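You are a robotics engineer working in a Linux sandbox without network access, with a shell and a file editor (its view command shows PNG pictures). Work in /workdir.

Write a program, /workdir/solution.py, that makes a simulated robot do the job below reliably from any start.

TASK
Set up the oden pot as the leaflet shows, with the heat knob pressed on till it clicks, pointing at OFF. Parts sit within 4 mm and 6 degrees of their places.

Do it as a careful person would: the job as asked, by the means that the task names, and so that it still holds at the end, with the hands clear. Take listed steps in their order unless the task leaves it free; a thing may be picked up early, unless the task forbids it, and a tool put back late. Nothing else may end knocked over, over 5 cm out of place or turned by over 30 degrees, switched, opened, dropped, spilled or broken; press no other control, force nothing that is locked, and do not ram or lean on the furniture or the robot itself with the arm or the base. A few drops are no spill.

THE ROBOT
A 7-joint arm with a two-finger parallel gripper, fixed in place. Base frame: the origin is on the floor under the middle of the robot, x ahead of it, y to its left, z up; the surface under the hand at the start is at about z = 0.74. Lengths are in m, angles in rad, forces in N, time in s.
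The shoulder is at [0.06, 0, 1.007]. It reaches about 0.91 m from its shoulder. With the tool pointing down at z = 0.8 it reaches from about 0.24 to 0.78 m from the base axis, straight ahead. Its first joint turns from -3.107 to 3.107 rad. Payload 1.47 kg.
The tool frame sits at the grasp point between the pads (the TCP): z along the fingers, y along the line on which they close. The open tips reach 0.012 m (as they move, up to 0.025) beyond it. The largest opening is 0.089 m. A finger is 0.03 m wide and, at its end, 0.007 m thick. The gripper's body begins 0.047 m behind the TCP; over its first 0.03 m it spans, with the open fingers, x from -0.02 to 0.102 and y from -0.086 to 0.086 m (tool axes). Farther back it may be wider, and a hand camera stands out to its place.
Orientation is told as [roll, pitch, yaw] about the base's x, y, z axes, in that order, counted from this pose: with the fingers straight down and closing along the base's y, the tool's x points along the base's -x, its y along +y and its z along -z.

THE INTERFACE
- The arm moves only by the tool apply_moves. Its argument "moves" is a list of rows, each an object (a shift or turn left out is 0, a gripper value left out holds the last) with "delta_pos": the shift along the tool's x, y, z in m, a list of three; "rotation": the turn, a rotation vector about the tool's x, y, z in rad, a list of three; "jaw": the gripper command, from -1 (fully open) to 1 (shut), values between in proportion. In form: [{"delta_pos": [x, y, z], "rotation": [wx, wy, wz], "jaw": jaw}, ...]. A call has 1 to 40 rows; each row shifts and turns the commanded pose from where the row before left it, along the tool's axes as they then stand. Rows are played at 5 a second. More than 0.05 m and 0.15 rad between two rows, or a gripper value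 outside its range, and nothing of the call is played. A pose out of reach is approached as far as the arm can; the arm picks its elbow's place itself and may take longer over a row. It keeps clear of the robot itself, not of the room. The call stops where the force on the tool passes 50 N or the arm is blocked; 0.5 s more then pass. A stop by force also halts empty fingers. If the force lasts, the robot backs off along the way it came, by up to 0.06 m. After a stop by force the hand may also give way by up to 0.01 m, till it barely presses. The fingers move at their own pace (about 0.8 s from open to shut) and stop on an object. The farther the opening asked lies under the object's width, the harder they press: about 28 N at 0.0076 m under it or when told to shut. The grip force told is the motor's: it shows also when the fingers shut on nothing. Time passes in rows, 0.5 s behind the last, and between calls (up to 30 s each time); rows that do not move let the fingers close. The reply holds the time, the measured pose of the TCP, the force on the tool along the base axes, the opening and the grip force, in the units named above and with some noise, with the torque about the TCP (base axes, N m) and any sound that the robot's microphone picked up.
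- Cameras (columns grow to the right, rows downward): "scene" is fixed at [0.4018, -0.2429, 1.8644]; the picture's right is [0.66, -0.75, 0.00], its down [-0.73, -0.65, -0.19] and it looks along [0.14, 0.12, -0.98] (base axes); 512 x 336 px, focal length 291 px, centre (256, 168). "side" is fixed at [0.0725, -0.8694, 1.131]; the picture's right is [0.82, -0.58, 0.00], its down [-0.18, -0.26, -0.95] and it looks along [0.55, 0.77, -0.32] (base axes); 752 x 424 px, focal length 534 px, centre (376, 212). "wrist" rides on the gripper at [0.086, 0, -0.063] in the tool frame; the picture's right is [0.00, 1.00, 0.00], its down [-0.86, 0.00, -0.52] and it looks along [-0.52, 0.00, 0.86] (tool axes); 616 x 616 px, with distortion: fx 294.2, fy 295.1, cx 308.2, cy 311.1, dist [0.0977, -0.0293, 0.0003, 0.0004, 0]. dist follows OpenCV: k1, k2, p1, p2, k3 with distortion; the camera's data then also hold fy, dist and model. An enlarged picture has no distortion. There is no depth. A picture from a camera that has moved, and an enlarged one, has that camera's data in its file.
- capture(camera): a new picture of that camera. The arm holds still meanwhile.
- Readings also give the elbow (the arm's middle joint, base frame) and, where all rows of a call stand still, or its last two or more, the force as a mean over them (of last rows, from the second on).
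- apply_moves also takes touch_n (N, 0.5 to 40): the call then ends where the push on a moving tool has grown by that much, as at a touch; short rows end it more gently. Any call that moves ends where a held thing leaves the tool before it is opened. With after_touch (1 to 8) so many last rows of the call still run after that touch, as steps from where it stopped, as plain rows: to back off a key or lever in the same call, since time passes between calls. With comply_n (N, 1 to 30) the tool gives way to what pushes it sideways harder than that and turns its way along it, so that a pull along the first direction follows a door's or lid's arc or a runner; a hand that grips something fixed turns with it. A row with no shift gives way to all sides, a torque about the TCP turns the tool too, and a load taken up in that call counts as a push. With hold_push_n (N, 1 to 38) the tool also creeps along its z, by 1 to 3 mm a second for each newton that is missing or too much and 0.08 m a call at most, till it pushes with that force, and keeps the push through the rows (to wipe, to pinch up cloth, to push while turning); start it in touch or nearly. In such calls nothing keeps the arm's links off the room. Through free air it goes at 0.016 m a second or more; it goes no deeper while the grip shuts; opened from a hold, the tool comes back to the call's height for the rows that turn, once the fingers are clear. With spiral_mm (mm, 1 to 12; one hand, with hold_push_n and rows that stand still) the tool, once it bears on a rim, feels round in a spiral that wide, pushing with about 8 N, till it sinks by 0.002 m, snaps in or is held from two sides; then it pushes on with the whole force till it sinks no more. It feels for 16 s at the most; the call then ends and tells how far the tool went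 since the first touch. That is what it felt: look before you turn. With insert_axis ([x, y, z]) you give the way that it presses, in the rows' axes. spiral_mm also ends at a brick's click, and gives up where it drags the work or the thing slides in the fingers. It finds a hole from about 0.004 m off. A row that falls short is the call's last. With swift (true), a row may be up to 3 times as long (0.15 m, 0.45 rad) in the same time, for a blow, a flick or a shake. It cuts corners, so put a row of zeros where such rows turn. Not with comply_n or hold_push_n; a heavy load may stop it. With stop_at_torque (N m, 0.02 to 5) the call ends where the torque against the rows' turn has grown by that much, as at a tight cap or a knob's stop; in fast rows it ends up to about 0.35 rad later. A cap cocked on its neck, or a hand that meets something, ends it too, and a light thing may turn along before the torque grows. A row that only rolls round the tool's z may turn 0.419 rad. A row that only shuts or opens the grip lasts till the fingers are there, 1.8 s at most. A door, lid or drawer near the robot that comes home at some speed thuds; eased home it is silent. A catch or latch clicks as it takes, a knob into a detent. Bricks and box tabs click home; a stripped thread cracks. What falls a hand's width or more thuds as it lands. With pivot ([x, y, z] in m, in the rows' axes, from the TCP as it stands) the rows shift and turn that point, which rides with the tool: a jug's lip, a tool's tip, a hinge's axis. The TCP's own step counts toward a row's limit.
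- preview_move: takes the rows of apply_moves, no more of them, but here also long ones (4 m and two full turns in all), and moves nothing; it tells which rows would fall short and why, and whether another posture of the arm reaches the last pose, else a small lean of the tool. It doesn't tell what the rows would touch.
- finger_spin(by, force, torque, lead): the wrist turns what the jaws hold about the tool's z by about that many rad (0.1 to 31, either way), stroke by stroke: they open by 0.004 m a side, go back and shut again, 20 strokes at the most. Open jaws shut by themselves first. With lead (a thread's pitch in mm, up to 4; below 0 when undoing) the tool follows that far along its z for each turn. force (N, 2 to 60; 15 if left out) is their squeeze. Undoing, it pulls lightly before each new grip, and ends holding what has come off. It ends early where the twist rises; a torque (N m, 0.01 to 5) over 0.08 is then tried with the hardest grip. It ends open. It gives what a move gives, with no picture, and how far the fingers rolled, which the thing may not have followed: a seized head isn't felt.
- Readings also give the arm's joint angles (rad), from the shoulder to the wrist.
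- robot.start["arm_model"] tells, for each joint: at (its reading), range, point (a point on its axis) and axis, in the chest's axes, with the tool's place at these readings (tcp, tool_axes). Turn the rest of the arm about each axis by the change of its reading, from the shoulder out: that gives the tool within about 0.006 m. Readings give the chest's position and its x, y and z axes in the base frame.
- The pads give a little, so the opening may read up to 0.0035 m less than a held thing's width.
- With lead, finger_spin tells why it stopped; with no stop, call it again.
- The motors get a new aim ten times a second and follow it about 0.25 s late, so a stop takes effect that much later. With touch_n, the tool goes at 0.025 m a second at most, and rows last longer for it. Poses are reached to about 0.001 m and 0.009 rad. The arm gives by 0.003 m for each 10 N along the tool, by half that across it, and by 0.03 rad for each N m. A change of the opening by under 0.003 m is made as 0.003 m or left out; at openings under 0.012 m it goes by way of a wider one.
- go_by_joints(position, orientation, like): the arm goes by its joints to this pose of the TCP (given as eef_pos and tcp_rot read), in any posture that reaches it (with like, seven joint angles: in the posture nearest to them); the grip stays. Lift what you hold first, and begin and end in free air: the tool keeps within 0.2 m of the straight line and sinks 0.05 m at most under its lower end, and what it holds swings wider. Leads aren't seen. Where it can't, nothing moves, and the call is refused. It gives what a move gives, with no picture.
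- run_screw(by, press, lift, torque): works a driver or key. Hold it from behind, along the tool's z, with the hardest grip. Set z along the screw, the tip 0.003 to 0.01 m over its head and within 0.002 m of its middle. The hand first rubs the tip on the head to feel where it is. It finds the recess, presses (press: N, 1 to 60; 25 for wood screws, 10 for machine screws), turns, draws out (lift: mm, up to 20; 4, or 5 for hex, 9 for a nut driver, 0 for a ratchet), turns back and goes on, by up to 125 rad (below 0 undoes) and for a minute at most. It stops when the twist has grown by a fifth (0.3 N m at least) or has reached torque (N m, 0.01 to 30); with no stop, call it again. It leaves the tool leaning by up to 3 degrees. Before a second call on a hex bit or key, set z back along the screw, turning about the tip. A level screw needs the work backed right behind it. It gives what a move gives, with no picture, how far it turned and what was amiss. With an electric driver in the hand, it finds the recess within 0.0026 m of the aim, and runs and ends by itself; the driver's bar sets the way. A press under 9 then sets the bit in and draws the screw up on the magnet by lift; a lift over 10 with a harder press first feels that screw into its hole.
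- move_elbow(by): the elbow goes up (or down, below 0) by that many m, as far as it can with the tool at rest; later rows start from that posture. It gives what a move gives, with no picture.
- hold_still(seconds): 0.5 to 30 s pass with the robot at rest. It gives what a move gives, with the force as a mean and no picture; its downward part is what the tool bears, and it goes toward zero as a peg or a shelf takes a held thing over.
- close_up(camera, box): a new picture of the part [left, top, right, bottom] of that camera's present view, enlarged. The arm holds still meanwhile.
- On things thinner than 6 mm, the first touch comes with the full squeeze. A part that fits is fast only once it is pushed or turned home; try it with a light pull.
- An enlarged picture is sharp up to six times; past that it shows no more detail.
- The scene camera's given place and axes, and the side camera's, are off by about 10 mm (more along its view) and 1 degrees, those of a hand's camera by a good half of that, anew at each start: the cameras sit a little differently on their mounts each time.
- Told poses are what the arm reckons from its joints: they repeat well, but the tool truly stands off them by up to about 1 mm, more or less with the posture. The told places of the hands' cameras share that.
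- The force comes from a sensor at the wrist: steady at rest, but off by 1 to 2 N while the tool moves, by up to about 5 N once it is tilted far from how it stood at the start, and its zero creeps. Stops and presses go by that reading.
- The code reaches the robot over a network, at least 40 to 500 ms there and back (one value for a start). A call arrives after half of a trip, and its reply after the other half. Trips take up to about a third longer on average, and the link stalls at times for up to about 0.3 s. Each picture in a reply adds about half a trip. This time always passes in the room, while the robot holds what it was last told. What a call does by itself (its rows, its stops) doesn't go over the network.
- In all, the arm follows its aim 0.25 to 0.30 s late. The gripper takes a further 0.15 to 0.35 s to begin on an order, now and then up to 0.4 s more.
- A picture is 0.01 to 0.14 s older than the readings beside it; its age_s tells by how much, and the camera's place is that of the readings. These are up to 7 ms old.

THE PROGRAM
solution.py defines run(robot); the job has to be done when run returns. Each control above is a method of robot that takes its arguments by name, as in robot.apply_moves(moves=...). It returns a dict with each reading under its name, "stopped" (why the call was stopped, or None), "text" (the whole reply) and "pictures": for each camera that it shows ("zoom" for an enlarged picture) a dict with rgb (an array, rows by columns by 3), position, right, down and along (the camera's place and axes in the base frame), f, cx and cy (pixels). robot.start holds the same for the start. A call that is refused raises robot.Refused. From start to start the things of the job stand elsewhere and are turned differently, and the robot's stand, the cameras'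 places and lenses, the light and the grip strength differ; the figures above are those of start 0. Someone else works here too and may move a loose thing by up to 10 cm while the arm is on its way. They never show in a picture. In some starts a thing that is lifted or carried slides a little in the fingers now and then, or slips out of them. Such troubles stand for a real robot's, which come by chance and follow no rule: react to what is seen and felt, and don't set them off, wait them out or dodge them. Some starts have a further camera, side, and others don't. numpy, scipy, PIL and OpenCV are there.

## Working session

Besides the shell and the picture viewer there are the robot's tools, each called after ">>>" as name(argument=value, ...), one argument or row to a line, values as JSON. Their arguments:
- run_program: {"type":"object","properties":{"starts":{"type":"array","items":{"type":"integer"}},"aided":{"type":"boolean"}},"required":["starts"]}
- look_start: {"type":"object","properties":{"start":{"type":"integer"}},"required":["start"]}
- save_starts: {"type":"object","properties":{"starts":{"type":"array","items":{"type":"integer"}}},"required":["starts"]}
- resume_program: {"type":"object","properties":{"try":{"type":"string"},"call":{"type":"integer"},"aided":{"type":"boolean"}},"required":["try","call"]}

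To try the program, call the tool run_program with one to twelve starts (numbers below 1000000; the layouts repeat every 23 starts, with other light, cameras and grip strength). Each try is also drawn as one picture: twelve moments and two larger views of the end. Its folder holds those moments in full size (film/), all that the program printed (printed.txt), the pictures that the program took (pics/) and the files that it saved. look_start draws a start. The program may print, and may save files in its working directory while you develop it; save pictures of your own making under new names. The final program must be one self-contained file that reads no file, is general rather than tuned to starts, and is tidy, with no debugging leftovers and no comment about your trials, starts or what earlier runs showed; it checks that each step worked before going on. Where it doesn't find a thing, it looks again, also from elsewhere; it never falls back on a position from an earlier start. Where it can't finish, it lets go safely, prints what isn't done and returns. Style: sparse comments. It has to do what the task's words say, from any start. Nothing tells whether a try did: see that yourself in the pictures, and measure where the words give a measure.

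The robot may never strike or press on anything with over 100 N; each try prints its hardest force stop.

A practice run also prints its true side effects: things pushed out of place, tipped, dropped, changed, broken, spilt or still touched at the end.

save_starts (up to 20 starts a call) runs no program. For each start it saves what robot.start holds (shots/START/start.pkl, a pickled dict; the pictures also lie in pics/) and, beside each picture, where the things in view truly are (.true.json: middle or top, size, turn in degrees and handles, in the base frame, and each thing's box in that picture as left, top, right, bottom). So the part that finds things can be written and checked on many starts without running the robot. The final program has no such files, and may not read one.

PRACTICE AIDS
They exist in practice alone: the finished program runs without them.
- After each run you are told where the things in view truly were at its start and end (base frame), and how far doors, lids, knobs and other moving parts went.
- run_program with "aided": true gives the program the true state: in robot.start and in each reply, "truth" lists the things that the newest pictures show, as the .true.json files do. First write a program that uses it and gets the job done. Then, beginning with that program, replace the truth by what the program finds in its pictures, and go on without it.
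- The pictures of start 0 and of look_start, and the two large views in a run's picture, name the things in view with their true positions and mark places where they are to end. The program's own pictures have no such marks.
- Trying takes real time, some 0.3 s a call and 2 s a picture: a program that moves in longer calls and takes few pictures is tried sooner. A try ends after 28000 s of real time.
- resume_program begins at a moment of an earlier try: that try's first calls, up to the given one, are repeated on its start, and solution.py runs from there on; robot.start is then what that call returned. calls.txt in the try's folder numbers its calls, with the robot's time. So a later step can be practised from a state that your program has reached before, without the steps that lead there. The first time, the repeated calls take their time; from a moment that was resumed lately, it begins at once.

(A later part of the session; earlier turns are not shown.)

```bash
cd /workdir; sed -n 272,470p dev/src/g_job.py
```

```text
        change = pose @ inverse(self.heater.pose)
        for thing in [self.heater] + [part for part in self.parts if part.placed]:
            thing.pose = straight(change @ thing.pose)

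    def follow_pot(self, views):
        """Measures the heater anew, and the part that guides the next ones; tells whether they were found."""
        pose, guide = self.heater.pose, self.pierced if self.pierced.placed else self.pan
        pose, quality = fit(HEATER, pose, views, self.around(self.heater), (pose, LEVEL * [0.15, 0.15, 1, 1, 1, 0.05]))
        note('pot', self.heater, Match(0, quality, pose))
        if quality > 0.4:
            self.move_pot(pose)
        return max(quality, self.refit(guide, views) if guide.placed else 0) > 0.4

    def find_pot(self):
        """Looks for the heater where it is not as expected."""
        pot = [self.heater] + [part for part in self.parts if part.placed]
        for side in THREE_SIDES:
            views = self.look_at(self.heater, *side)
            if self.follow_pot(views):
                return
            poses = scatter(HEATER, self.heater.pose, 0.108, 0.012)
            found = match(joined(pot), poses, views[:1], self.around(*pot), self.shade, step=0.012)
            note('find pot', self.heater, found)
            if found.quality > 0.55 and found.score > 0.6:
                return self.move_pot(found.pose)
        self.recheck = True
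        raise Trouble('the heater was not found again')

    def in_slot(self, thing, views):
        """The poses that a divider can have in its slot of the stand."""
        before = self.stand.pose
        poses = scatter(STAND, before, 0.024)
        found = match(STAND, poses, views, self.around(self.stand), self.shade, step=0.004, count=8)
        note('stand', self.stand, found)
        if found.quality > 0.45:
            self.stand.pose = min(variants(STAND, found.pose), key=lambda T: abs(wrap(yaw_of(T) - yaw_of(before))))
        x, y, _ = (inverse(before) @ thing.pose)[:3, 3]
        slot = min((slot * MM for _, slot in SLOTS), key=lambda slot: abs(slot - y))
        steps = [[x + more * MM, slot + 0.007 * roll, 0.01, roll, 0, 0]
                 for more in range(-32, 33, 2) for roll in np.linspace(-0.14, 0.14, 9)]
        return self.stand.pose @ nudges(np.array(steps))

    def measure(self, thing):
        """Finds the exact pose of a thing that is about where it was expected. Gives the views, if it is there."""
        kind, pose, others = thing.kind, thing.pose, self.around(thing)
        standing = tilt_of(pose) < 0.08 and abs(pose[2, 3] - TABLE) < 0.005
        slotted = (kind in (LONG, SHORT) and tilt_of(pose) < 0.2 and abs(pose[2, 3] - TABLE - 0.01) < 0.003
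                   and self.stand.pose is not None and np.linalg.norm((pose - self.stand.pose)[:2, 3]) < 0.07)
        if standing or slotted:
            heading = self.square_heading(thing) if kind in (LONG, SHORT, PAN) else 0
            views = self.look_at(thing, heading)
            if kind in (LONG, SHORT):
                views += self.look_at(thing, heading, 0.1, 0.6)
            level = upright(*pose[:2, 3], TABLE, yaw_of(pose))
            poses = scatter(kind, level, 0.012) if standing else self.in_slot(thing, views)
            found = match(kind, poses, views, others, self.shade, LEVEL if standing else SLOTTED, step=0.004, count=12)
            note('measure', thing, found)
            if found.quality > 0.45 and found.score + 2 * found.quality > 2.1:
                thing.pose, thing.sure = found.pose, True
                return views
        views = [view for side in THREE_SIDES for view in self.look_at(thing, *side)]
        shakes = nudges(RANDOM.normal(size=(600, 6)) * [0.005, 0.005, 0.005, 0.1, 0.05, 2 if kind is KNOB else 0.05])
        poses = pose @ kind.middle @ shakes @ inverse(kind.middle)
        found = match(kind, poses, views[1::2], others, self.shade, FREE, 0.004, 12)
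        note('measure free', thing, found)
        if found.quality > 0.4 and found.score + 2 * found.quality > 2.2:
            thing.pose, thing.sure = found.pose, True
            return views
        thing.lose()
        return None

    def seek(self, thing):
        """Looks for a missing thing: by turns round where it was last and all over the table."""
        number, thing.searches = thing.searches % 6, thing.searches + 1
        self.arm.set_opening(0.089)
        if number > 1 and thing in self.dividers:
            # One divider may have been taken for another.
            for other in self.dividers:
                if not other.placed:
                    other.lose()
        if thing.last is None or number % 2:
            views = self.sweep(number)
        else:
            views, point = [], np.r_[(thing.last @ thing.kind.middle)[:2, 3], TABLE + 0.04]
            for heading, slant, lean in THREE_SIDES:
                self.travel(self.viewpoint(point, 0.32 + 0.04 * number, heading + 0.25 * number, 0.8 * slant, lean))
                views.append(self.capture())
        self.doubt(views)
        self.recognise(views)
        if not thing.sure:
            measured = [self.measure(other) for other in self.doubtful(thing) if other.pose is not None]
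            if not all(measured):
                self.recognise(views)

    def in_sight(self, thing, views):
        near = [view for view in views if np.linalg.norm((view.told - thing.pose)[:3, 3]) < 0.55]
        shown = sum(len(view.shown(thing.kind, thing.pose, self.around(thing))) for view in near)
        return shown > 0.3 * len(thing.kind.edges)

    def doubt(self, views):
        """Marks the loose things that the pictures do not show where they were."""
        for thing in self.around(self.heater, self.leaflet):
            kind, pose, others = thing.kind, thing.pose, self.around(thing)
            if not thing.placed and self.in_sight(thing, views):
                if fit(kind, pose, views, others, (pose, FREE / 8), spans=(0.004, 0.002, 0.001))[1] < 0.25:
                    note('doubted', thing, None)
                    thing.doubt()

    def doubtful(self, besides):
        return [thing for thing in [self.stand] + self.parts if not thing.sure and thing is not besides]

    def locate(self, thing, searches=9):
        """Measures a thing, and seeks it if need be. Gives the views, or None if it is not found."""
        for number in range(searches + 1):
            views = thing.pose is not None and self.measure(thing)
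            if views:
                return views
            if number < searches:
                self.seek(thing)
        return None

    def study(self, thing):
        """Measures a thing, and makes sure of the others. Gives the views."""
        for _ in range(2):
            views = self.locate(thing)
            if not views:
                raise Stuck(f'the {thing.kind.name} was not found')
            self.doubt(views[::2])
            for other in self.doubtful(thing):
                self.locate(other, 2)
            if thing.pose is not None:
                return views
        raise Trouble('it was lost from sight')


# ---------------------------------------------------------------- the job

PAD = frame((0, 0, 0.012))
HUNG = (PAN, LONG, SHORT, BASKET)  # the camera cannot tell how far these have slid in the fingers


class Job(Scene):
    """Takes the parts and sets them in their places."""

    # ---- places

    def place_of(self, thing):
        heater, kind = self.heater.pose, thing.kind
        if kind in (KNOB, PAN, MUSTARD):
            spot = {KNOB: (119, -45, 71), PAN: (-31, 0, 24), MUSTARD: (119, 42, 70)}[kind]
            return heater @ frame(np.array(spot) * MM)
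        if kind is WARMER:
            spot = apply(heater, [-103.6 * MM, 39.3 * MM, 0])
            hole = apply(self.pierced.pose, [-16.3 * MM, 39.3 * MM, 0]) if self.pierced.placed else spot
            return upright(*(hole[:2] + np.clip((spot - hole)[:2] / 2, -0.0007, 0.0007)), TABLE + 27.5 * MM)
        pan = self.place_of(self.pan)
        if self.pan.placed:
            # The pan has some play. Parts follow it fully where they fit closely, and else half way.
            shares = {LONG: (1, 1), SHORT: (1, 1), BASKET: (0.5, 0.5)}.get(kind, (1, 0.5))
            offset, twist = (inverse(pan) @ self.pan.pose)[:2, 3], yaw_of(self.misfit(self.pan))
            pan = pan @ upright(*(shares * offset), 0, shares[1] * twist)
        if kind is SHORT:
            return pan @ upright((36.2 if thing is self.dividers[1] else -36.2) * MM, 0, 3.5 * MM, PI / 2)
        spot = {LONG: (0, 0, 3.5), BASKET: (72.3, -39.4, 3.5), PIERCED: (-55.7, 0, 65), PLAIN: (55.8, 0, 65)}[kind]
        return pan @ frame(np.array(spot) * MM)

    def nearest_place(self, thing, pose):
        """The thing's place, turned as near to a pose as it may be."""
        place, period = self.place_of(thing), thing.kind.period
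        twist = yaw_of(pose) - yaw_of(place)
        return place @ frame(R=about_z(twist - (wrap(twist, period) if period else 0)))

    def misfit(self, thing):
        return inverse(self.nearest_place(thing, thing.pose)) @ thing.pose

    def in_place(self, thing, slack=0.0035):
        error = self.misfit(thing)
        note('error %s %.1f' % (error[:3, 3] / MM, np.degrees(yaw_of(error))), thing, None)
        twist = 0.07 if thing is not self.knob else 0.09 if self.clicked() else 0.3
        return (np.linalg.norm(error[:2, 3]) < slack and abs(error[2, 3]) < 0.003
                and tilt_of(error) < 0.08 and abs(yaw_of(error)) < twist)

    def inspect(self, newest=None):
        views = self.look_at(self.heater, self.square_heading(self.heater))
        if self.follow_pot(views):
            self.review(views[1:], newest)
        else:
            self.find_pot()
        return views

    def sits(self, thing):
        """Looks at the pot and tells whether the thing is in its place."""
        kind, views = thing.kind, self.inspect(thing)
        place = self.nearest_place(thing, thing.pose)
        views, others = [views[0], self.enlarge(views[0], Thing(kind, place))], self.around(thing)
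        level, quality = polish(kind, place, views, others, LEVEL / 4)
        free = fit(kind, level, views, others, (level @ kind.middle, FREE / 4))
        note('check free %.2f' % free[1], thing, Match(0, quality, level))
        if quality > max(0.5 if kind in (LONG, SHORT) else 0.68, free[1] - 0.1):
```

```bash
cd /workdir; sed -n 470,632p dev/src/g_job.py
```

```text
        if quality > max(0.5 if kind in (LONG, SHORT) else 0.68, free[1] - 0.1):
            thing.pose = level
            if self.in_place(thing):
                return True
        self.follow_pot(self.study(thing)[::2])
        return self.in_place(thing)

    def review(self, views, newest=None):
        """Reopens the step of a part that has been pushed from its place, unless another part keeps it there."""
        for part, cover in ((self.pan, self.dividers[0]), (self.basket, self.plain), (self.pierced, self.warmer),
                            (self.plain, None), (self.warmer, None), (self.mustard, None)):
            covered = cover is not None and (cover is newest or cover.placed)
            if part.placed and not covered and self.in_sight(part, views):
                latest = newest is None and not any(later.placed for later in self.parts[self.parts.index(part) + 1:])
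                slack = 0.0024 if latest or part is self.pierced else 0.0033
                part.placed = self.refit(part, views) > 0.3 and self.in_place(part, slack)
                note('REOPENED' * (not part.placed), part, None)

    def perches(self, kind):
        """Poses in which a divider lies across a corner of the pan, with an edge free to be taken by its faces."""
        poses = []
        for x, y, twist, shift, roll, end in product((1, -1), (1, -1), (0, 0.3, -0.3), (15, -15), (1, -1), (0, PI)):
            corner = self.pan.pose @ upright(0.11 * x, 0.08 * y, 0.0715, np.arctan2(y, x))
            middle = corner @ upright(-0.032, shift * MM, 0, PI / 2 + twist + end)
            poses.append(middle @ inverse(kind.middle) @ kind.rolled(roll * PI / 2))
        return poses

    def free_spots(self, thing):
        """Bare spots on the table within easy reach and well away from the part whose turn it is, the nearest first."""
        room, due = (thing.kind.height / 2 if thing.kind is WARMER else thing.kind.radius) + 0.03, self.pending()[0]
        relief = Relief(self.around(thing), room)
        spots = [from_polar([radius, azimuth, TABLE, 0, 0, 0])[:3, 3]
                 for radius in np.arange(0.36, 0.66, 0.03) for azimuth in np.arange(-1.2, 1.2, 0.06)]
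        spots = [spot for spot in spots if relief.gap(spot[None]) > -0.001 and self.inset(spot) > room]
        if due is not thing and due.pose is not None:
            spots = [spot for spot in spots if np.linalg.norm(spot - due.pose[:3, 3]) > room + 0.17]
        return sorted(spots, key=lambda spot: np.linalg.norm(spot - thing.pose[:3, 3]))

    def free_places(self, thing, planner, lying=False):
        """Where a grasp could stand or lay a thing, so that it is easier to take from there."""
        kind, spots = thing.kind, self.free_spots(thing)
        poses = [upright(*spot, yaw) for spot in spots[:15] + spots[15::4] for yaw in np.arange(16) * PI / 8]
        options = np.array(poses + (self.perches(kind) if kind in (LONG, SHORT) else [])).reshape(-1, 4, 4)
        goals, verdicts = variants(kind, self.place_of(thing)), {}

        def easy(number, place):
            if number not in verdicts:
                onward = poses[number // 16 * 16:][:16] if lying else goals
                limit = 2.3 if lying else 4.5 if number >= len(poses) else 1.0
                verdicts[number] = planner.transfer(Thing(kind, place), lambda _: onward, lying, limit)[0]
            return verdicts[number]

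        def places(grasp):
            candidates = options
            if lying:
                # Laid down by a quarter turn about the closing line, with its top along x.
                line = grasp.hold[1, :3] * np.sign(np.cross(grasp.hold[1, :3], UP) @ -grasp.hold[2, :3])
                R = np.array([UP, -line, np.cross(UP, -line)])
                candidates = options @ frame((0, 0, grasp.grip.width * MM / 2), R) @ inverse(kind.middle)
            tools = candidates @ inverse(grasp.hold)
            distances = np.linalg.norm(tools[:, :3, 3] - grasp.tool[:3, 3], axis=1)
            likeness = (tools[:, :3, :3] * grasp.tool[:3, :3]).sum((1, 2))
            for number in np.argsort(4 * distances - likeness / 4):
                if (verdicts.get(number, True) and planner.strain(tools[number], grasp.grip) is not None
                        and easy(number, candidates[number])):
                    return [candidates[number]]
            return []
        return places

    # ---- handling

    def planner(self, thing, patience=10000):
        return Planner(self.arm, self.around(thing) + self.fences, 0 if thing.cramped else 0.002, patience)

    def plan(self, thing, patience=10000):
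        """A grasp, the place that it brings the thing to, and whether that is the thing's own."""
        planner, kind = self.planner(thing, patience), thing.kind
        if not kind.round or tilt_of(thing.pose) < 0.2:
            goals = variants(kind, self.place_of(thing))
            grasp, place = planner.transfer(thing, lambda _: goals)
            if grasp:
                return grasp, place, True
        grasp, place = planner.transfer(thing, self.free_places(thing, planner), rough=True)
        if grasp is None and tilt_of(thing.pose) > 0.2 and kind in (KNOB, BASKET, WARMER, MUSTARD):
            grasp, place = planner.transfer(thing, self.free_places(thing, planner, lying=True), rough=True)
        return grasp, place, False

    def plan_push(self, thing):
        """A push that brings a thing to where it can be taken, or nearer to there; None if there is no room for one."""
        pose, spots = thing.pose, np.array(self.free_spots(thing)).reshape(-1, 3)
        pushes, middle = self.planner(thing).pushes(thing), (pose @ thing.kind.middle)[:3, 3]
        pushes.sort(key=lambda push: np.linalg.norm(spots - middle - push.shift, axis=1).min(initial=1)
                    + 0.4 * np.linalg.norm(push.shift))
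        for push in pushes[:12]:
            thing.pose = shifted(pose, *push.shift)
            grasp, thing.pose = self.plan(thing, 2500)[0], pose
            if grasp:
                return push
        return pushes[0] if pushes else None

    def set_aside(self, part):
        """Takes a part out of the way before its turn; tells whether that could be done."""
        self.study(part)
        planner = self.planner(part)
        grasp, place = planner.transfer(part, self.free_places(part, planner), rough=True)
        note('aside %s' % (grasp and place[:3, 3]), part, None)
        if grasp:
            self.pick(part, grasp)
            self.put_aside(part, place)
            part.doubt()
        return grasp is not None

    def make_room(self, thing):
        """Sets a neighbour aside or pushes the thing, so that the hand can get at it. Tells whether it did either."""
        def distance(part):
            return np.linalg.norm(points - part.pose[:2, 3], axis=1).min() - part.kind.radius

        points = apply(thing.pose, thing.kind.skin)[:, :2]
        near = [part for part in self.around(thing, *self.dividers) if part in self.pending() and distance(part) < part.kind.height + 0.02]
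        near.sort(key=lambda part: distance(part) - part.kind.height)
        for part in near:
            pose, part.pose = part.pose, None
            grasp, part.pose = self.plan(thing, 2500)[0], pose
            if grasp and self.set_aside(part):
                return True
        return self.push(thing) or any(map(self.set_aside, near))

    def push(self, thing):
        """Slides a thing along with the shut fingertips; tells whether there was room for that."""
        arm, push = self.arm, self.plan_push(thing)
        if push is None:
            return False
        note('push %s from %s %s' % (push.shift, to_polar(push.first), push.drag), thing, None)
        thing.past_pushes.append(push)
        arm.set_opening(0)
        self.travel(arm.within_reach(shifted(push.first, z=0.06)))
        arm.line(shifted(push.first, z=0.02))
        arm.line(shifted(push.first, z=-0.004), pace=0.004, touch_n=4)
        if arm.pose[2, 3] < push.first[2, 3] + (0.012 if push.drag else 0.004):
            arm.settle(shifted(arm.aim, z=0.0003))
            guard = {'hold_push_n': 4} if push.drag else {'touch_n': 10}
            arm.line(shifted(arm.aim, *(push.last - push.first)[:3, 3]), pace=0.005, **guard)
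            arm.aim = frame(arm.pose[:3, 3], arm.aim[:3, :3])
            thing.pose = shifted(thing.pose, *(push.shift + (arm.aim - push.last)[:3, 3] * [1, 1, 0]))
            arm.line(shifted(arm.aim, *0.005 * (UP if push.drag else -unit(push.shift))))
        thing.failed_holds.clear()
        self.withdraw()
        return True

    def confirm(self, thing, grasp):
        """A last look before the fingers go down. Gives the tool pose for the thing as it now stands."""
        views, others, kind = [self.capture()], self.around(thing), thing.kind
        freedom = (upright(*grasp.tool[:3, 3]), np.array([0.0015, 0.0015, 0.0003, 0.003, 0.003, 0.02]))
        pose, quality = fit(kind, thing.pose, views, others, freedom)
        note('confirm', thing, Match(0, quality, pose))
        if quality < 0.72 and tilt_of(pose) < 0.01:
            rival = match(kind, scatter(kind, thing.pose, 0.104, 0.008), views, others, self.shade, count=12)
            note('rival', thing, rival)
            if rival.quality > quality + 0.1 and np.linalg.norm(rival.pose[:3, 3] - pose[:3, 3]) > 0.002:
                thing.pose = rival.pose
                raise Trouble('it has been moved')
        if quality < 0.3:
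            raise Trouble('it is no longer there')
```

```bash
cd /workdir; cat runs/050_start351/printed.txt; cat dev/t62.py; cat dev/x_resume.py; cat dev/off.py; ls runs/050_start351; cat dev/build.sh; cat dev/final.py
```

```text
inner pan, to be tried again: it slipped out of the fingers
short divider, to be tried again: it slipped out of the fingers
sake warmer, to be tried again: it slipped out of the fingers
sake warmer, to be tried again: the hand cannot get at it
not done (the sake warmer would not go into its place): sake warmer, mustard pot
from lib import *
np.set_printoptions(precision=3,suppress=True,linewidth=200)
d='/workdir/runs/050_start351'
C=[l.split() for l in open(d+'/calls.txt')]; PC=[c for c in C if c[3] in('capture','close_up')]
F=sorted([f for f in glob.glob(d+'/pics/*.png') if not os.path.basename(f).startswith('000')],key=lambda f:int(os.path.basename(f).split('_')[0]))
assert len(F)==len(PC),(len(F),len(PC))
mount=np.zeros(6)
def V(i):
    p=json.load(open(F[i][:-3]+'json')); p['rgb']=cv2.imread(F[i])[:,:,::-1].copy()
    T=frame(p['position'],Rotation.from_matrix(np.array([p['right'],p['down'],p['along']]).T).as_matrix())@inverse(CAMERA)
    return View(p,mount,straight(T),.089)
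if __name__=='__main__':
    shade=table_shade([V(i) for i in range(3)])
    f=fit_mount(upright(.504,-.062,.74,np.radians(-9)),[V(i) for i in range(3,15,2)],[V(i) for i in range(4,15,2)],shade); print(f,mount)
    pickle.dump(dict(mount=mount,shade=shade,heater=f.pose),open('r351.pkl','wb'))
    print(' '.join('%d:%s/%.0f%s'%(i,c[0],float(c[1]),c[3][1]) for i,c in enumerate(PC) if 850<float(c[1])<1400))
from lib import *
import types
np.set_printoptions(precision=2,suppress=True,linewidth=200)
START=pickle.load(open('/workdir/shots/0/start.pkl','rb'))
def job_at(run,n,placed):
    L=pickle.load(open('/workdir/runs/%s/log.pkl'%run,'rb')); P=load(run)
    j=Job(types.SimpleNamespace(start=START)); j.map_table([view(e,np.zeros(6)) for e in P[:3]])
    c=[e for e in L[n-1:] if 'world' in e][0]
    for t,(a,p) in zip(j.things,c['world']): t.pose=p; t.sure=True
    for t in j.parts[:placed]: t.placed=True
    j.mount[:]=c['mount']; return j
calls.txt
film
film.png
pics
printed.txt
solution.py
cd /workdir/dev/src && cat [a-g]_*.py z_aid.py $1 zz_run.py > /workdir/solution.py && python -c "import ast;ast.parse(open('/workdir/solution.py').read())" && python -m pyflakes /workdir/solution.py 2>/dev/null | head
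import glob,re,ast,sys
text=''
for f in sorted(glob.glob('/workdir/dev/src/[a-g]_*.py')):
    text+=''.join(l for l in open(f) if not l.lstrip().startswith('note(')).strip('\n')+'\n\n\n'
text=re.sub(r'\n{4,}','\n\n\n',text).rstrip('\n')+'\n'
from wrap import wrap; before=ast.dump(ast.parse(text)); text=wrap(text); assert before==ast.dump(ast.parse(text))
tree=ast.parse(text); assert 'note(' not in text
for fn in ast.walk(tree):
    if isinstance(fn,ast.FunctionDef):
        st={n.id for n in ast.walk(fn) if isinstance(n,ast.Name) and isinstance(n.ctx,ast.Store)}|{a.arg for a in fn.args.args}
        ld={n.id for n in ast.walk(fn) if isinstance(n,ast.Name) and isinstance(n.ctx,ast.Load)}
        if st-ld-{'_','self'}: print('unused in',fn.name,st-ld-{'_','self'})
for w in set(re.findall(r'(?:def |class |^|self\.|import |, )([A-Za-z_]\w+)',text,re.M)):
    if len(re.findall(r'\b%s\b'%w,text))==1 and (re.search(r'(def|class) %s\b'%w,text) or re.search(r'^%s\b'%w,text,re.M) or 'self.'+w in text): print('once',w)
open(sys.argv[1] if len(sys.argv)>1 else '/workdir/solution.py','w').write(text)
L=text.split('\n'); print(len(L),'lines; longest',max(map(len,L)),'over 130:',sum(len(l)>130 for l in L),'over 120:',sum(len(l)>120 for l in L))cat: dev/x_resume.py: No such file or directory
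```

View /workdir/runs/050_start351/film.png

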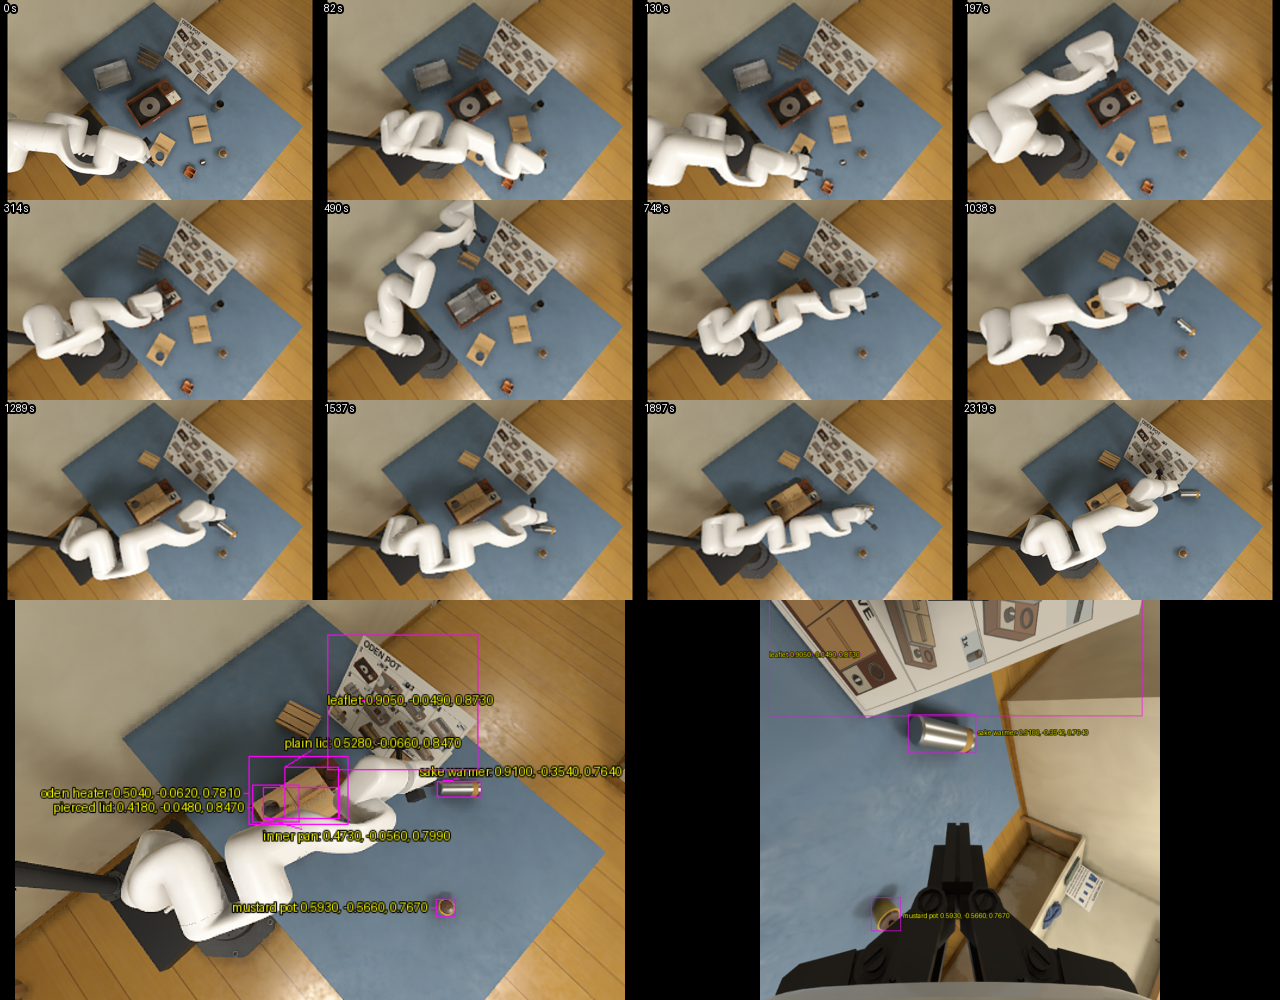

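```bash
cd /workdir/dev; ls src; cat src/x_resume.py src/z_aid.py src/zz_run.py; cat lib.py; cat resume.txt; cat src/b_kinds.py | sed -n 1,260p
```

```text
a_geom.py
b_kinds.py
c_arm.py
d_view.py
e_plan.py
f_find.py
g_job.py
x1.py
x2.py
x3.py
x_drops.py
x_resume.py
y_truth.py
z_aid.py
zz_run.py

def _run(robot):
    import glob, os
    s = robot.start
    for f in sorted(glob.glob('/workdir/runs/*/log.pkl')):
        if not any(k in f for k in open('/workdir/dev/resume.txt').read().split()): continue
        L = pickle.load(open(f, 'rb')); hit = [i for i, e in enumerate(L) if 'eef_pos' in e and abs(e['t'] - s['t']) < 3 and np.allclose(e['eef_pos'], s['eef_pos'], atol=5e-3)]
        if hit: break
    print(s['t'], s['eef_pos'], f)
    e = [e for e in L[hit[0]:] if 'world' in e][0]
    if 'arm_model' not in s:
        s0 = pickle.load(open('/workdir/shots/%d/start.pkl' % (int(f.split('start')[1].split('/')[0]) % 23), 'rb')); print('model from shots')
        robot.start = dict(s, arm_model=s0['arm_model'])
    job = Job(robot); job.mount[:] = e['mount']; job.shade = e['shade']
    for t, (n, p) in zip(job.things, e['world']): t.pose, t.sure, t.last = p, p is not None, None if p is not None else upright(*job.arm.pose[:3, 3])
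    for t in job.parts:
        t.placed = bool(t.pose is not None and np.linalg.norm(job.misfit(t)[:3, 3]) < .004)
        if not t.placed: break
    def survey():
        job.map_table(job.sweep(0))
    job.survey = survey
    stop = job.pending()[0]; pend = job.pending
    job.pending = lambda: [] if stop.placed else pend()
    try: job.set_up()
    except (Trouble, Stuck, robot.Refused) as reason:
        job.free_hand(); print(f'not done ({reason})')
    job.capture()


# ================= dev harness
import pickle, time, traceback
np.set_printoptions(precision=2, suppress=True, linewidth=200)
LOG, TRUTH, TAG, PICS = [], {}, [''], [0]
class Spy:
    def __init__(s, robot):
        s.r, s.start, s.Refused, s.n, s.last = robot, robot.start, robot.Refused, 0, None
    def __getattr__(s, name):
        def call(**k):
            r = getattr(s.r, name)(**k); s.n += 1
            e = {a: b for a, b in r.items() if a not in ('pictures', 'text')}
            e.update(n=s.n, call=name, tag=TAG[0])
            if r.get('heard') or (r.get('stopped') and 'as much as was asked' not in r['stopped']): print('   !!', s.n, name, r.get('heard'), r.get('stopped'))
            if r.get('pictures'):
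                cam, p = list(r['pictures'].items())[0]
                e.update(cam=cam, pic={a: b for a, b in p.items() if a != 'rgb'}, arm=s.last)
                if name == 'capture' and 'truth' in r: TRUTH['now'] = r['truth']
                PICS[0] += 1
            if 'eef_pos' in r: s.last = {a: r[a] for a in ('eef_pos', 'tcp_rot', 'width', 'joint angles')}
            LOG.append(e)
            return r
        return call
def true_poses(kind, truth=None):
    out = []
    for t in truth or TRUTH['now']:
        if t['name'] == kind.name:
            z = t['centre'][2] - t['size'][2] / 2
            foot = .01 * (kind in (LONG, SHORT))
            if abs(z - TABLE - foot) < .002: z = TABLE + foot
            out.append((upright(*t['centre'][:2], z, np.radians(t['yaw'])), t))
    return out
def note(what, thing, found):
    txt = '%d/%d %s: %s' % (len(LOG), PICS[0] - 1, thing.kind.name, what)
    if found is not None and found.pose is not None:
        T = found.pose; txt += ' s%.2f q%.2f' % found[:2]
        if thing.pose is not None: txt += ' moved %s' % ((T[:3, 3] - thing.pose[:3, 3]) / MM).round(1)
        seen = [t for e in LOG[-12:] if e['call'] == 'capture' for t in e.get('truth', [])] if what.startswith('find') else TRUTH.get('now', [])
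        c = true_poses(thing.kind, seen) if seen else []
        if c:
            p, t = min(c, key=lambda c: np.linalg.norm(c[0][:3, 3] - T[:3, 3])); d = (apply(T, [0, 0, thing.kind.height / 2]) - t['centre']) / MM
            dy = np.degrees(wrap(yaw_of(T) - yaw_of(p), thing.kind.period or 1e-6))
            txt += ' err %s y%.1f t%.0f/%d%s' % (d.round(1), dy, np.degrees(tilt_of(T)), t['tilt'], ' <<<' * int(thing.kind is not LEAFLET and (np.abs(d).max() > (8 if what == 'find' else 3) or abs(dy) > 4)))
    if LOG: LOG[-1].setdefault('notes', []).append((what, thing.kind.name, thing.pose, found and tuple(found)))
    print(txt)
_run = globals().get("_run", run)
def _cap(self, _c=Scene.capture):
    v = _c(self); LOG[-1].update(world=[(t.kind.name, t.pose) for t in self.things], mount=self.mount.copy(), shade=self.shade)
    if self.held: LOG[-1]['hold'] = self.grasp.hold
    return v
Scene.capture = _cap
def run(robot):
    import contextlib, io
    t0 = time.time(); c0 = time.process_time(); out = io.StringIO()
    with contextlib.redirect_stdout(out):
        try: _run(Spy(robot))
        except Exception: print('CRASH', traceback.format_exc()[-1200:])
    text = out.getvalue(); pickle.dump(LOG, open('log.pkl', 'wb')); open('dev.txt', 'w').write(text)
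    import resource
    print('real %.0f cpu %.0f calls %d MB %d' % (time.time() - t0, time.process_time() - c0, len(LOG), resource.getrusage(resource.RUSAGE_SELF).ru_maxrss / 1000), *[l[:60] for l in text.split('\n') if any(k in l for k in ('CRASH', 'TROUBLE', 'not done', 'REOPENED')) and 'forced' not in l][:8], sep='; ')
import pickle,glob,os,sys,types,json,time
import cv2,numpy as np
sys.path.insert(0,'/workdir/dev')
from mont import mont
SRC=[f for f in sorted(os.listdir('/workdir/dev/src')) if f[0] in 'abcdefg' and f.endswith('.py')]+['z_aid.py']
for f in SRC: exec(compile(open('/workdir/dev/src/'+f).read(),f,'exec'))
def load(run):
    d='/workdir/runs/'+run; L=pickle.load(open(d+'/log.pkl','rb'))
    F=sorted([f for f in glob.glob(d+'/pics/*.png') if not os.path.basename(f).startswith('000')],key=lambda f:int(os.path.basename(f).split('_')[0]))
    P=[e for e in L if 'pic' in e]; F=F[-len(P):]; assert len(P)==len(F),(len(P),len(F))
    last=None
    for i,(e,f) in enumerate(zip(P,F)):
        e['file']=f; e['i']=i
        if e['call']=='capture': last=e
        elif 'truth' in last: e['truth']=last['truth']
        if 'hold' in last: e['hold']=last['hold']
    return P
def tool_of(a): return frame(a['eef_pos'],Rotation.from_euler('xyz',a['tcp_rot']).as_matrix()@np.diag([-1.,1,-1]))
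def view(e,mount):
    p=dict(e['pic'],rgb=cv2.imread(e['file'])[:,:,::-1].copy()); return View(p,mount,tool_of(e['arm']),e['arm']['width'])
def im(e,txt=None):
    a=cv2.imread(e['file']); cv2.putText(a,txt or '%d %s'%(e['i'],e['tag']),(5,20),0,.6,(0,255,255),2); return a
def show(I,n,s=1,f='a'): mont(I,n,f'/workdir/pics/{f}.png',s)
KINDS=[HEATER,STAND,KNOB,PAN,LONG,SHORT,BASKET,PIERCED,PLAIN,WARMER,MUSTARD]
def resting(pose,z=1e-5,tilt=1e-5): return pose,np.array([.02,.02,z,tilt,tilt,.3])
def draw(v,kind,pose,others=(),img=None,col=(0,255,0)):
    img=v.rgb[:,:,::-1].copy() if img is None else img
    for u in v.project(apply(pose,v.shown(kind,pose,others)[:,:3])): cv2.circle(img,(int(u[0]*16),int(u[1]*16)),18,col,-1,cv2.LINE_AA,4)
    return img
def rectify(v,T,x0,x1,z0,z1,res,y=0,ax=(0,2)):
    a,b=np.meshgrid(np.arange(x0,x1,res)+res/2,np.arange(z1,z0,-res)-res/2); X=np.full(a.shape+(3,),float(y)); X[...,ax[0]]=a; X[...,ax[1]]=b
    u=v.project(apply(T,X*MM)).astype(np.float32); im=cv2.remap(v.rgb,u[...,0],u[...,1],cv2.INTER_LINEAR)[:,:,::-1].copy()
    k=10 if res<.6 else 50
    for x in range(int(np.ceil(x0/k))*k,int(x1),k):
        cv2.line(im,(int((x-x0)/res),0),(int((x-x0)/res),6),(0,255,255),1); cv2.putText(im,str(x),(int((x-x0)/res)-8,16),0,.33,(0,255,255),1)
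    for z in range(int(np.ceil(z0/k))*k,int(z1),k):
        cv2.line(im,(0,int((z1-z)/res)),(6,int((z1-z)/res)),(0,255,255),1); cv2.putText(im,str(z),(8,int((z1-z)/res)+4),0,.33,(0,255,255),1)
    return im
042_start301
# ---------------------------------------------------------------- the things (mm, from the middle of their foot)

# across: the closing line's angle, None on round things; floor: lowest height for the fingertips;
# slack: how far the closing line may be off, so that the thing turns into line; rough: a cost, on grips that
# only serve to set it down elsewhere; side: the roll about x after which this is a grip from above.
Grip = namedtuple('Grip', 'x y across floor width opening slack rough side', defaults=(0.0, 0.0, 0.0))


# Bounds on warmth, greenness and brightness, counted from the table's colour.
COLOURS = {'table': ((-1, -1, -9), (0.1, 1, 9)), 'grey': ((0.22, -0.04, -9), (0.52, 0.04, 9)),
           'white': ((0.22, -0.04, 0.15), (0.52, 0.04, 9)), 'dark': ((0.2, -0.04, -9), (0.5, 0.06, -0.15)),
           'wood': ((0.58, 0.025, -9), (1.2, 0.16, 9)), 'brown': ((0.55, -0.2, -9), (1.3, -0.02, 0.3)),
           'cool': ((-1, -1, -9), (0.5, 1, 9)), 'warm': ((0.35, -0.03, -9), (1.2, 0.16, 9)),
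           'copper': ((1.0, -1, -9), (9, 0.02, -0.1)), 'yellow': ((0.4, 0.05, -9), (1.5, 1, 9))}


class Kind:
    """period: the turn after which it looks the same; sides: the quarter turns by which it can topple."""

    def __init__(self, name, solids, edges, paint, period, grips=(), details=(), sides=0):
        self.name, self.solids, self.period, self.grips, self.sides = name, solids, period, grips, sides
        self.round = any(grip.across is None for grip in grips)
        self.edges = np.vstack([*edges, *details])
        self.sketch = np.random.default_rng(0).permutation(np.vstack(edges))[:200]
        self.paint = np.vstack([np.zeros((0, 13))] + list(paint.values()))
        self.tints = np.array([list(COLOURS).index(colour) for colour, spots in paint.items() for _ in spots], int)
        self.skin = np.vstack([solid.skin(0.012) for solid in solids])
        self.height = self.skin[:, 2].max()
        self.radius = np.linalg.norm(self.skin[:, :2], axis=1).max()
        self.middle = frame((0, 0, self.height / 2))

    def rolled(self, angle):
        """A turn about the line through its middle along x."""
        return self.middle @ frame(R=turn([angle, 0, 0])) @ inverse(self.middle)


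def divider(name, half, slots, mouth, spots):
    """The slots run from the middle height to the edge at the height of the mouth."""
    edges, holes = [posts(half, 1.5, 0, 56), brim(-half, half, -1.5, 1.5, 56 - mouth, up=np.sign(28 - mouth))], []
    for left, right in zip([-half] + [x + 4.3 for x in slots], [x - 4.3 for x in slots] + [half]):
        edges.append(brim(left, right, -1.5, 1.5, mouth, up=np.sign(mouth - 28)))
    for side, x, end in product((1, -1), slots, (1, -1)):
        edges.append(stroke((x + 2.2 * end, 1.5 * side, 28), (x + 2.2 * end, 1.5 * side, 5 + 0.82 * mouth), (0, side, 0), (0, side, 0), 3))
    for side, column, z in product((1, -1), range(-8, 9), (32.1, 43.4)):
        x = 12.05 * column
        if abs(x) < half - 8 and min(abs(x - slot) for slot in slots) > 6:
            holes += [np.r_[(x + 2 * i) * MM, 1.5 * side * MM, (z + 2 * j) * MM, j, 0, i, 0, side, 0, 0, side, 0, 0]
                      for i, j in ((1, 0), (-1, 0), (0, 1), (0, -1))]
    grips = [Grip(x, 0, PI / 2, 30, 3, 15) for x in spots]
    pinches = (0, 42, -42, half - 24, 24 - half, half - 10, 10 - half)
    grips += [Grip(x, 0, PI / 2, floor, 3, 15, 0, floor / 20 - 1, side)
              for x, floor, side in product(pinches, (30, 41, 49), (0, PI))]
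    grips += [Grip(x, 0, PI / 2, 27.7, 56, 68, 0, 2, side) for x, side in product((0, 20, -20, 45, -45), (PI / 2, -PI / 2))]
    return Kind(name, [box(-half, half, -1.5, 1.5, 0, 56)], edges, {}, PI, grips, details=holes, sides=2)


def lid(name, period, pierced):
    grips = [Grip(x, 0, PI / 2, 17, 12, 35) for x in (0, 15, -15)]
    grips += [Grip(x, 0, PI / 2, 17, 12, 70, 0.9, 0.5) for x in (0, 25, -25)]
    edges = [brim(-55, 55, -83, 83, 14), brim(-55, 55, -83, 83, 5.3, up=-1), brim(-45.5, 45.5, -5.5, 5.5, 35.5)]
    board = dots(product((-49, 20, 49), (-76, -40, 0, 40, 76)), 12)
    hole = dots(ring(9 / MM, 0, -16.3 / MM, 39.3 / MM, 5)[:, :2], 10)
    if pierced:
        edges.append(circle(27, 14, x=-16.3, y=39.3, count=60))
        paint = {'wood': board, 'cool': hole}
    else:
        paint = {'wood': np.vstack([board, hole, hole * np.r_[-1, -1, np.ones(11)]])}
    return Kind(name, [box(-55, 55, -83, 83, 5.3, 14), box(-46, 46, -6, 6, 14, 36), box(-45, 45, -70, 70, 0, 5.3)],
                edges, paint, period, grips)


HEATER = Kind('oden heater',
              [box(-156, 156, -95, 95, 0, 24), box(-156, 156, -95, -83, 0, 70), box(-156, 156, 83, 95, 0, 70),
               box(-156, -144, -95, 95, 0, 70), box(82, 156, -95, 95, 0, 70), drum(3, 3, 70, 82, 119, -45),
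               drum(25, 25, 70, 80, 119, 42)],
              [outline(oblong(84.2, 154.2, -80, -10, 70.3) / MM, UP, 3), circle(66, 24.7, x=-31, count=80),
               circle(19.8, 24.7, x=-31), brim(-155, 155, -94.4, 94.4, 70, spacing=8), circle(25, 80, x=119, y=42)],
              {'brown': dots([*product((-150, -75, 0, 75, 150), (-89, 89)),
                              (-150, -30), (-150, 30), (95, 3), (145, 3)], 70),
               'white': dots(product((100, 138), (-64, -45, -26)), 70), 'grey': circle(42, 24.7, x=-31, count=8)}, 2 * PI)
STAND = Kind('divider stand', [box(-65, 65, -50, 50, 0, 24)],
             [brim(-65, 65, -50, 50, 0, up=-1), posts(65, 50, 0, 24)]
             + [brim(-65, 65, *ends, 24, spacing=8) for ends in ((-50, -38.3), (-33.7, -2.3), (2.3, 33.7), (38.3, 50))],
             {'wood': dots(product((-56, -20, 20, 56), (-44, -18, 18, 44)), 22)}, PI)
LEAFLET = Kind('leaflet', [Solid(oblong(0, 193, -210, 210, 0), oblong(136, 142, -210, 210, 265))],
               [outline([(138, 210, 265), (0, 210, 1), (0, -210, 1), (138, -210, 265)], (-0.87, 0, 0.5), 10)],
               {'white': outline([(135, 204, 260), (3, 204, 6), (3, -204, 6), (135, -204, 260)], (-0.87, 0, 0.5), 40)}, 2 * PI)
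KNOB = Kind('heat knob', [drum(17, 15.6, 0, 19.2)],
            [circle(15.6, 19.2, (1, 0.3)), circle(17, 0, (1, 0), (0, -1)), flank(17, 17, 0, 11, 3), circle(4, 0, (0, -1), (0, -1), count=16),
             outline([(4.25, 13.2, 20), (4.25, -4, 20), (0, -16.8, 20), (-4.25, -4, 20), (-4.25, 13.2, 20)], UP, 1.5)],
            {'dark': dots(product((-10, 10), (-6, 0, 6)), 15), 'white': stroke((0, -10, 20), (0, 14, 20), UP, UP, 7)},
            2 * PI, [Grip(0, 0, None, 4, 34, 55), Grip(0, 0, None, 3, 34, 55, 0, 0.5, PI)], sides=2)
PAN = Kind('inner pan', tray(110, 80, 2.8, 3.5, 70),
           [brim(-110, 110, -80, 80, 70), brim(-107.2, 107.2, -77.2, 77.2, 70, out=-1), posts(110, 80, 0, 70, 8),
            brim(-110, 110, -80, 80, 0, up=-1, spacing=12), brim(-107.2, 107.2, -77.2, 77.2, 3.5, up=0, out=-1, spacing=12)],
           {'grey': dots(product((-100, -35, 35, 100), (-70, 0, 70)), 66)}, PI, [Grip(0, y, PI / 2, 48, 3, 25) for y in (78.6, -78.6)])
LONG = divider('long divider', 106, (-36.2, 36.2), 56, (0, 20, -20, 45, -45))
SHORT = divider('short divider', 76, (0,), 0, (28, -28, 42, -42))
SLOTS = ((LONG, 36), (SHORT, 0), (SHORT, -36))
RACK = Kind('loaded stand', STAND.solids + [box(-kind.radius / MM, kind.radius / MM, y - 1.5, y + 1.5, 10, 66) for kind, y in SLOTS],
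            [brim(-kind.radius / MM, kind.radius / MM, y + 2.5, y + 5.5, 66) for kind, y in SLOTS] + [STAND.edges[::3]],
            {'warm': dots(product((-45, 0, 45), (-44, -18, 18)), 24)}, 2 * PI)
BASKET = Kind('tofu basket', tray(28, 28, 2, 3, 33) + [box(-25.3, 25.3, -2, 2, 0, 57)],
              [brim(-28, 28, -28, 28, 33, spacing=3), brim(-25.3, 25.3, -2, 2, 57, spacing=3),
               brim(-27, 27, -27, 27, 0, up=-1), posts(27, 27, 0, 32), posts(25.3, 2, 35, 57)],
              {'copper': np.vstack([dots(product((-20, 20), repeat=2), z) for z in (6, 25)]
                                   + [dots([(-18, 0), (0, 0), (18, 0)], 48)])}, PI,
              [Grip(0, 0, PI / 2, 36, 4, 22), Grip(0, 0, PI / 2, 40, 4, 14), Grip(0, 0, PI / 2, 36, 4, 45, 0.6, 0.5),
               *[Grip(0, 0, across, floor, 56, 84, 0.3, 0.5, side) for across in (0, PI / 2) for floor, side in ((8, 0), (32, PI))]],
              sides=2)
PIERCED = lid('pierced lid', 2 * PI, True)
PLAIN = lid('plain lid', PI, False)
WARMER = Kind('sake warmer', [drum(24.7, 24.7, 0, 125)],
              [circle(24.5, 125, (1, 0)), circle(21.5, 125), circle(24.9, 118, (1, 0), (1, 0)),
               circle(24.9, 100, (1, 0), (1, 0)), circle(24.5, 0, (1, 0), (0, -1)), flank(24.5, 24.5, 0, 125, 8)],
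              {'yellow': circle(24.9, 109, (1, 0), (1, 0), count=16), 'dark': circle(12, 125, count=6)}, 0,
              [Grip(0, 0, None, 101, 49, 68), Grip(0, 0, None, 50, 49, 68, 0, 0.05)], sides=1)
MUSTARD = Kind('mustard pot', [drum(19, 23.2, 0, 14), drum(23.2, 23.2, 14, 40), drum(21, 18, 40, 46), drum(5, 6, 46, 55)],
               [circle(6, 55, (1, 0), count=16), circle(18.1, 45.9, (1, 1)), circle(20.7, 42.3, (1, 1), (1, 1)),
                circle(23.2, 40, (1, 0), (1, 1)), circle(19, 0, (1, 0), (0, -1)), flank(23.2, 23.2, 16, 40)],
               {'yellow': circle(23.2, 26, (1, 0), (1, 0), count=16), 'brown': circle(12, 46, count=8)}, 0,
               [Grip(0, 0, None, 15, 46, 66)], sides=1)

FENCE = Kind('room beside the table', [box(0, 300, -600, 600, 0, 500)], [posts(1, 1, 0, 1)], {}, PI)


def joined(things):
    """The first thing with the others in it, as one kind that shows what is seen from above."""
    places = [inverse(things[0].pose) @ thing.pose for thing in things]
    solids = [Solid(apply(T, solid.first), apply(T, solid.second)) for T, thing in zip(places, things) for solid in thing.kind.solids]

    def from_above(rows, T):
        rows = np.c_[apply(T, rows[:, :3]), (rows[:, 3:12].reshape(-1, 3) @ T[:3, :3].T).reshape(-1, 9), rows[:, 12]]
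        return rows[~np.any([solid.hides(UP, rows[:, :3], -0.001) for solid in solids], axis=0)]

    kind = things[0].kind
    paint = {list(COLOURS)[tint]: from_above(kind.paint[kind.tints == tint], places[0]) for tint in set(kind.tints)}
    edges = [from_above(thing.kind.edges, T) for T, thing in zip(places, things)]
    return Kind(kind.name, solids, edges, paint, kind.period)


class Thing:
    """pose is None while it is not known; last is where it was last known to be; sure: it needs no closer look."""

    def __init__(self, kind, pose=None):
        self.kind, self.pose, self.last, self.sure, self.placed = kind, pose, None, False, False
        self.tries, self.searches, self.cramped, self.failed_holds, self.past_pushes = 0, 0, False, [], []

    def contains(self, points, margin):
        """Which points lie in it; a margin above zero swells it."""
        local = apply(inverse(self.pose), points)
        return np.any([(local @ solid.planes[:, :3].T + solid.planes[:, 3] < margin).all(1)
                       for solid in self.kind.solids], axis=0)

    def doubt(self):
        if self.sure or self.last is None:
            self.last = self.pose
        self.sure = False

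    def lose(self):
        self.doubt()
        self.pose, self.placed = None, False
```

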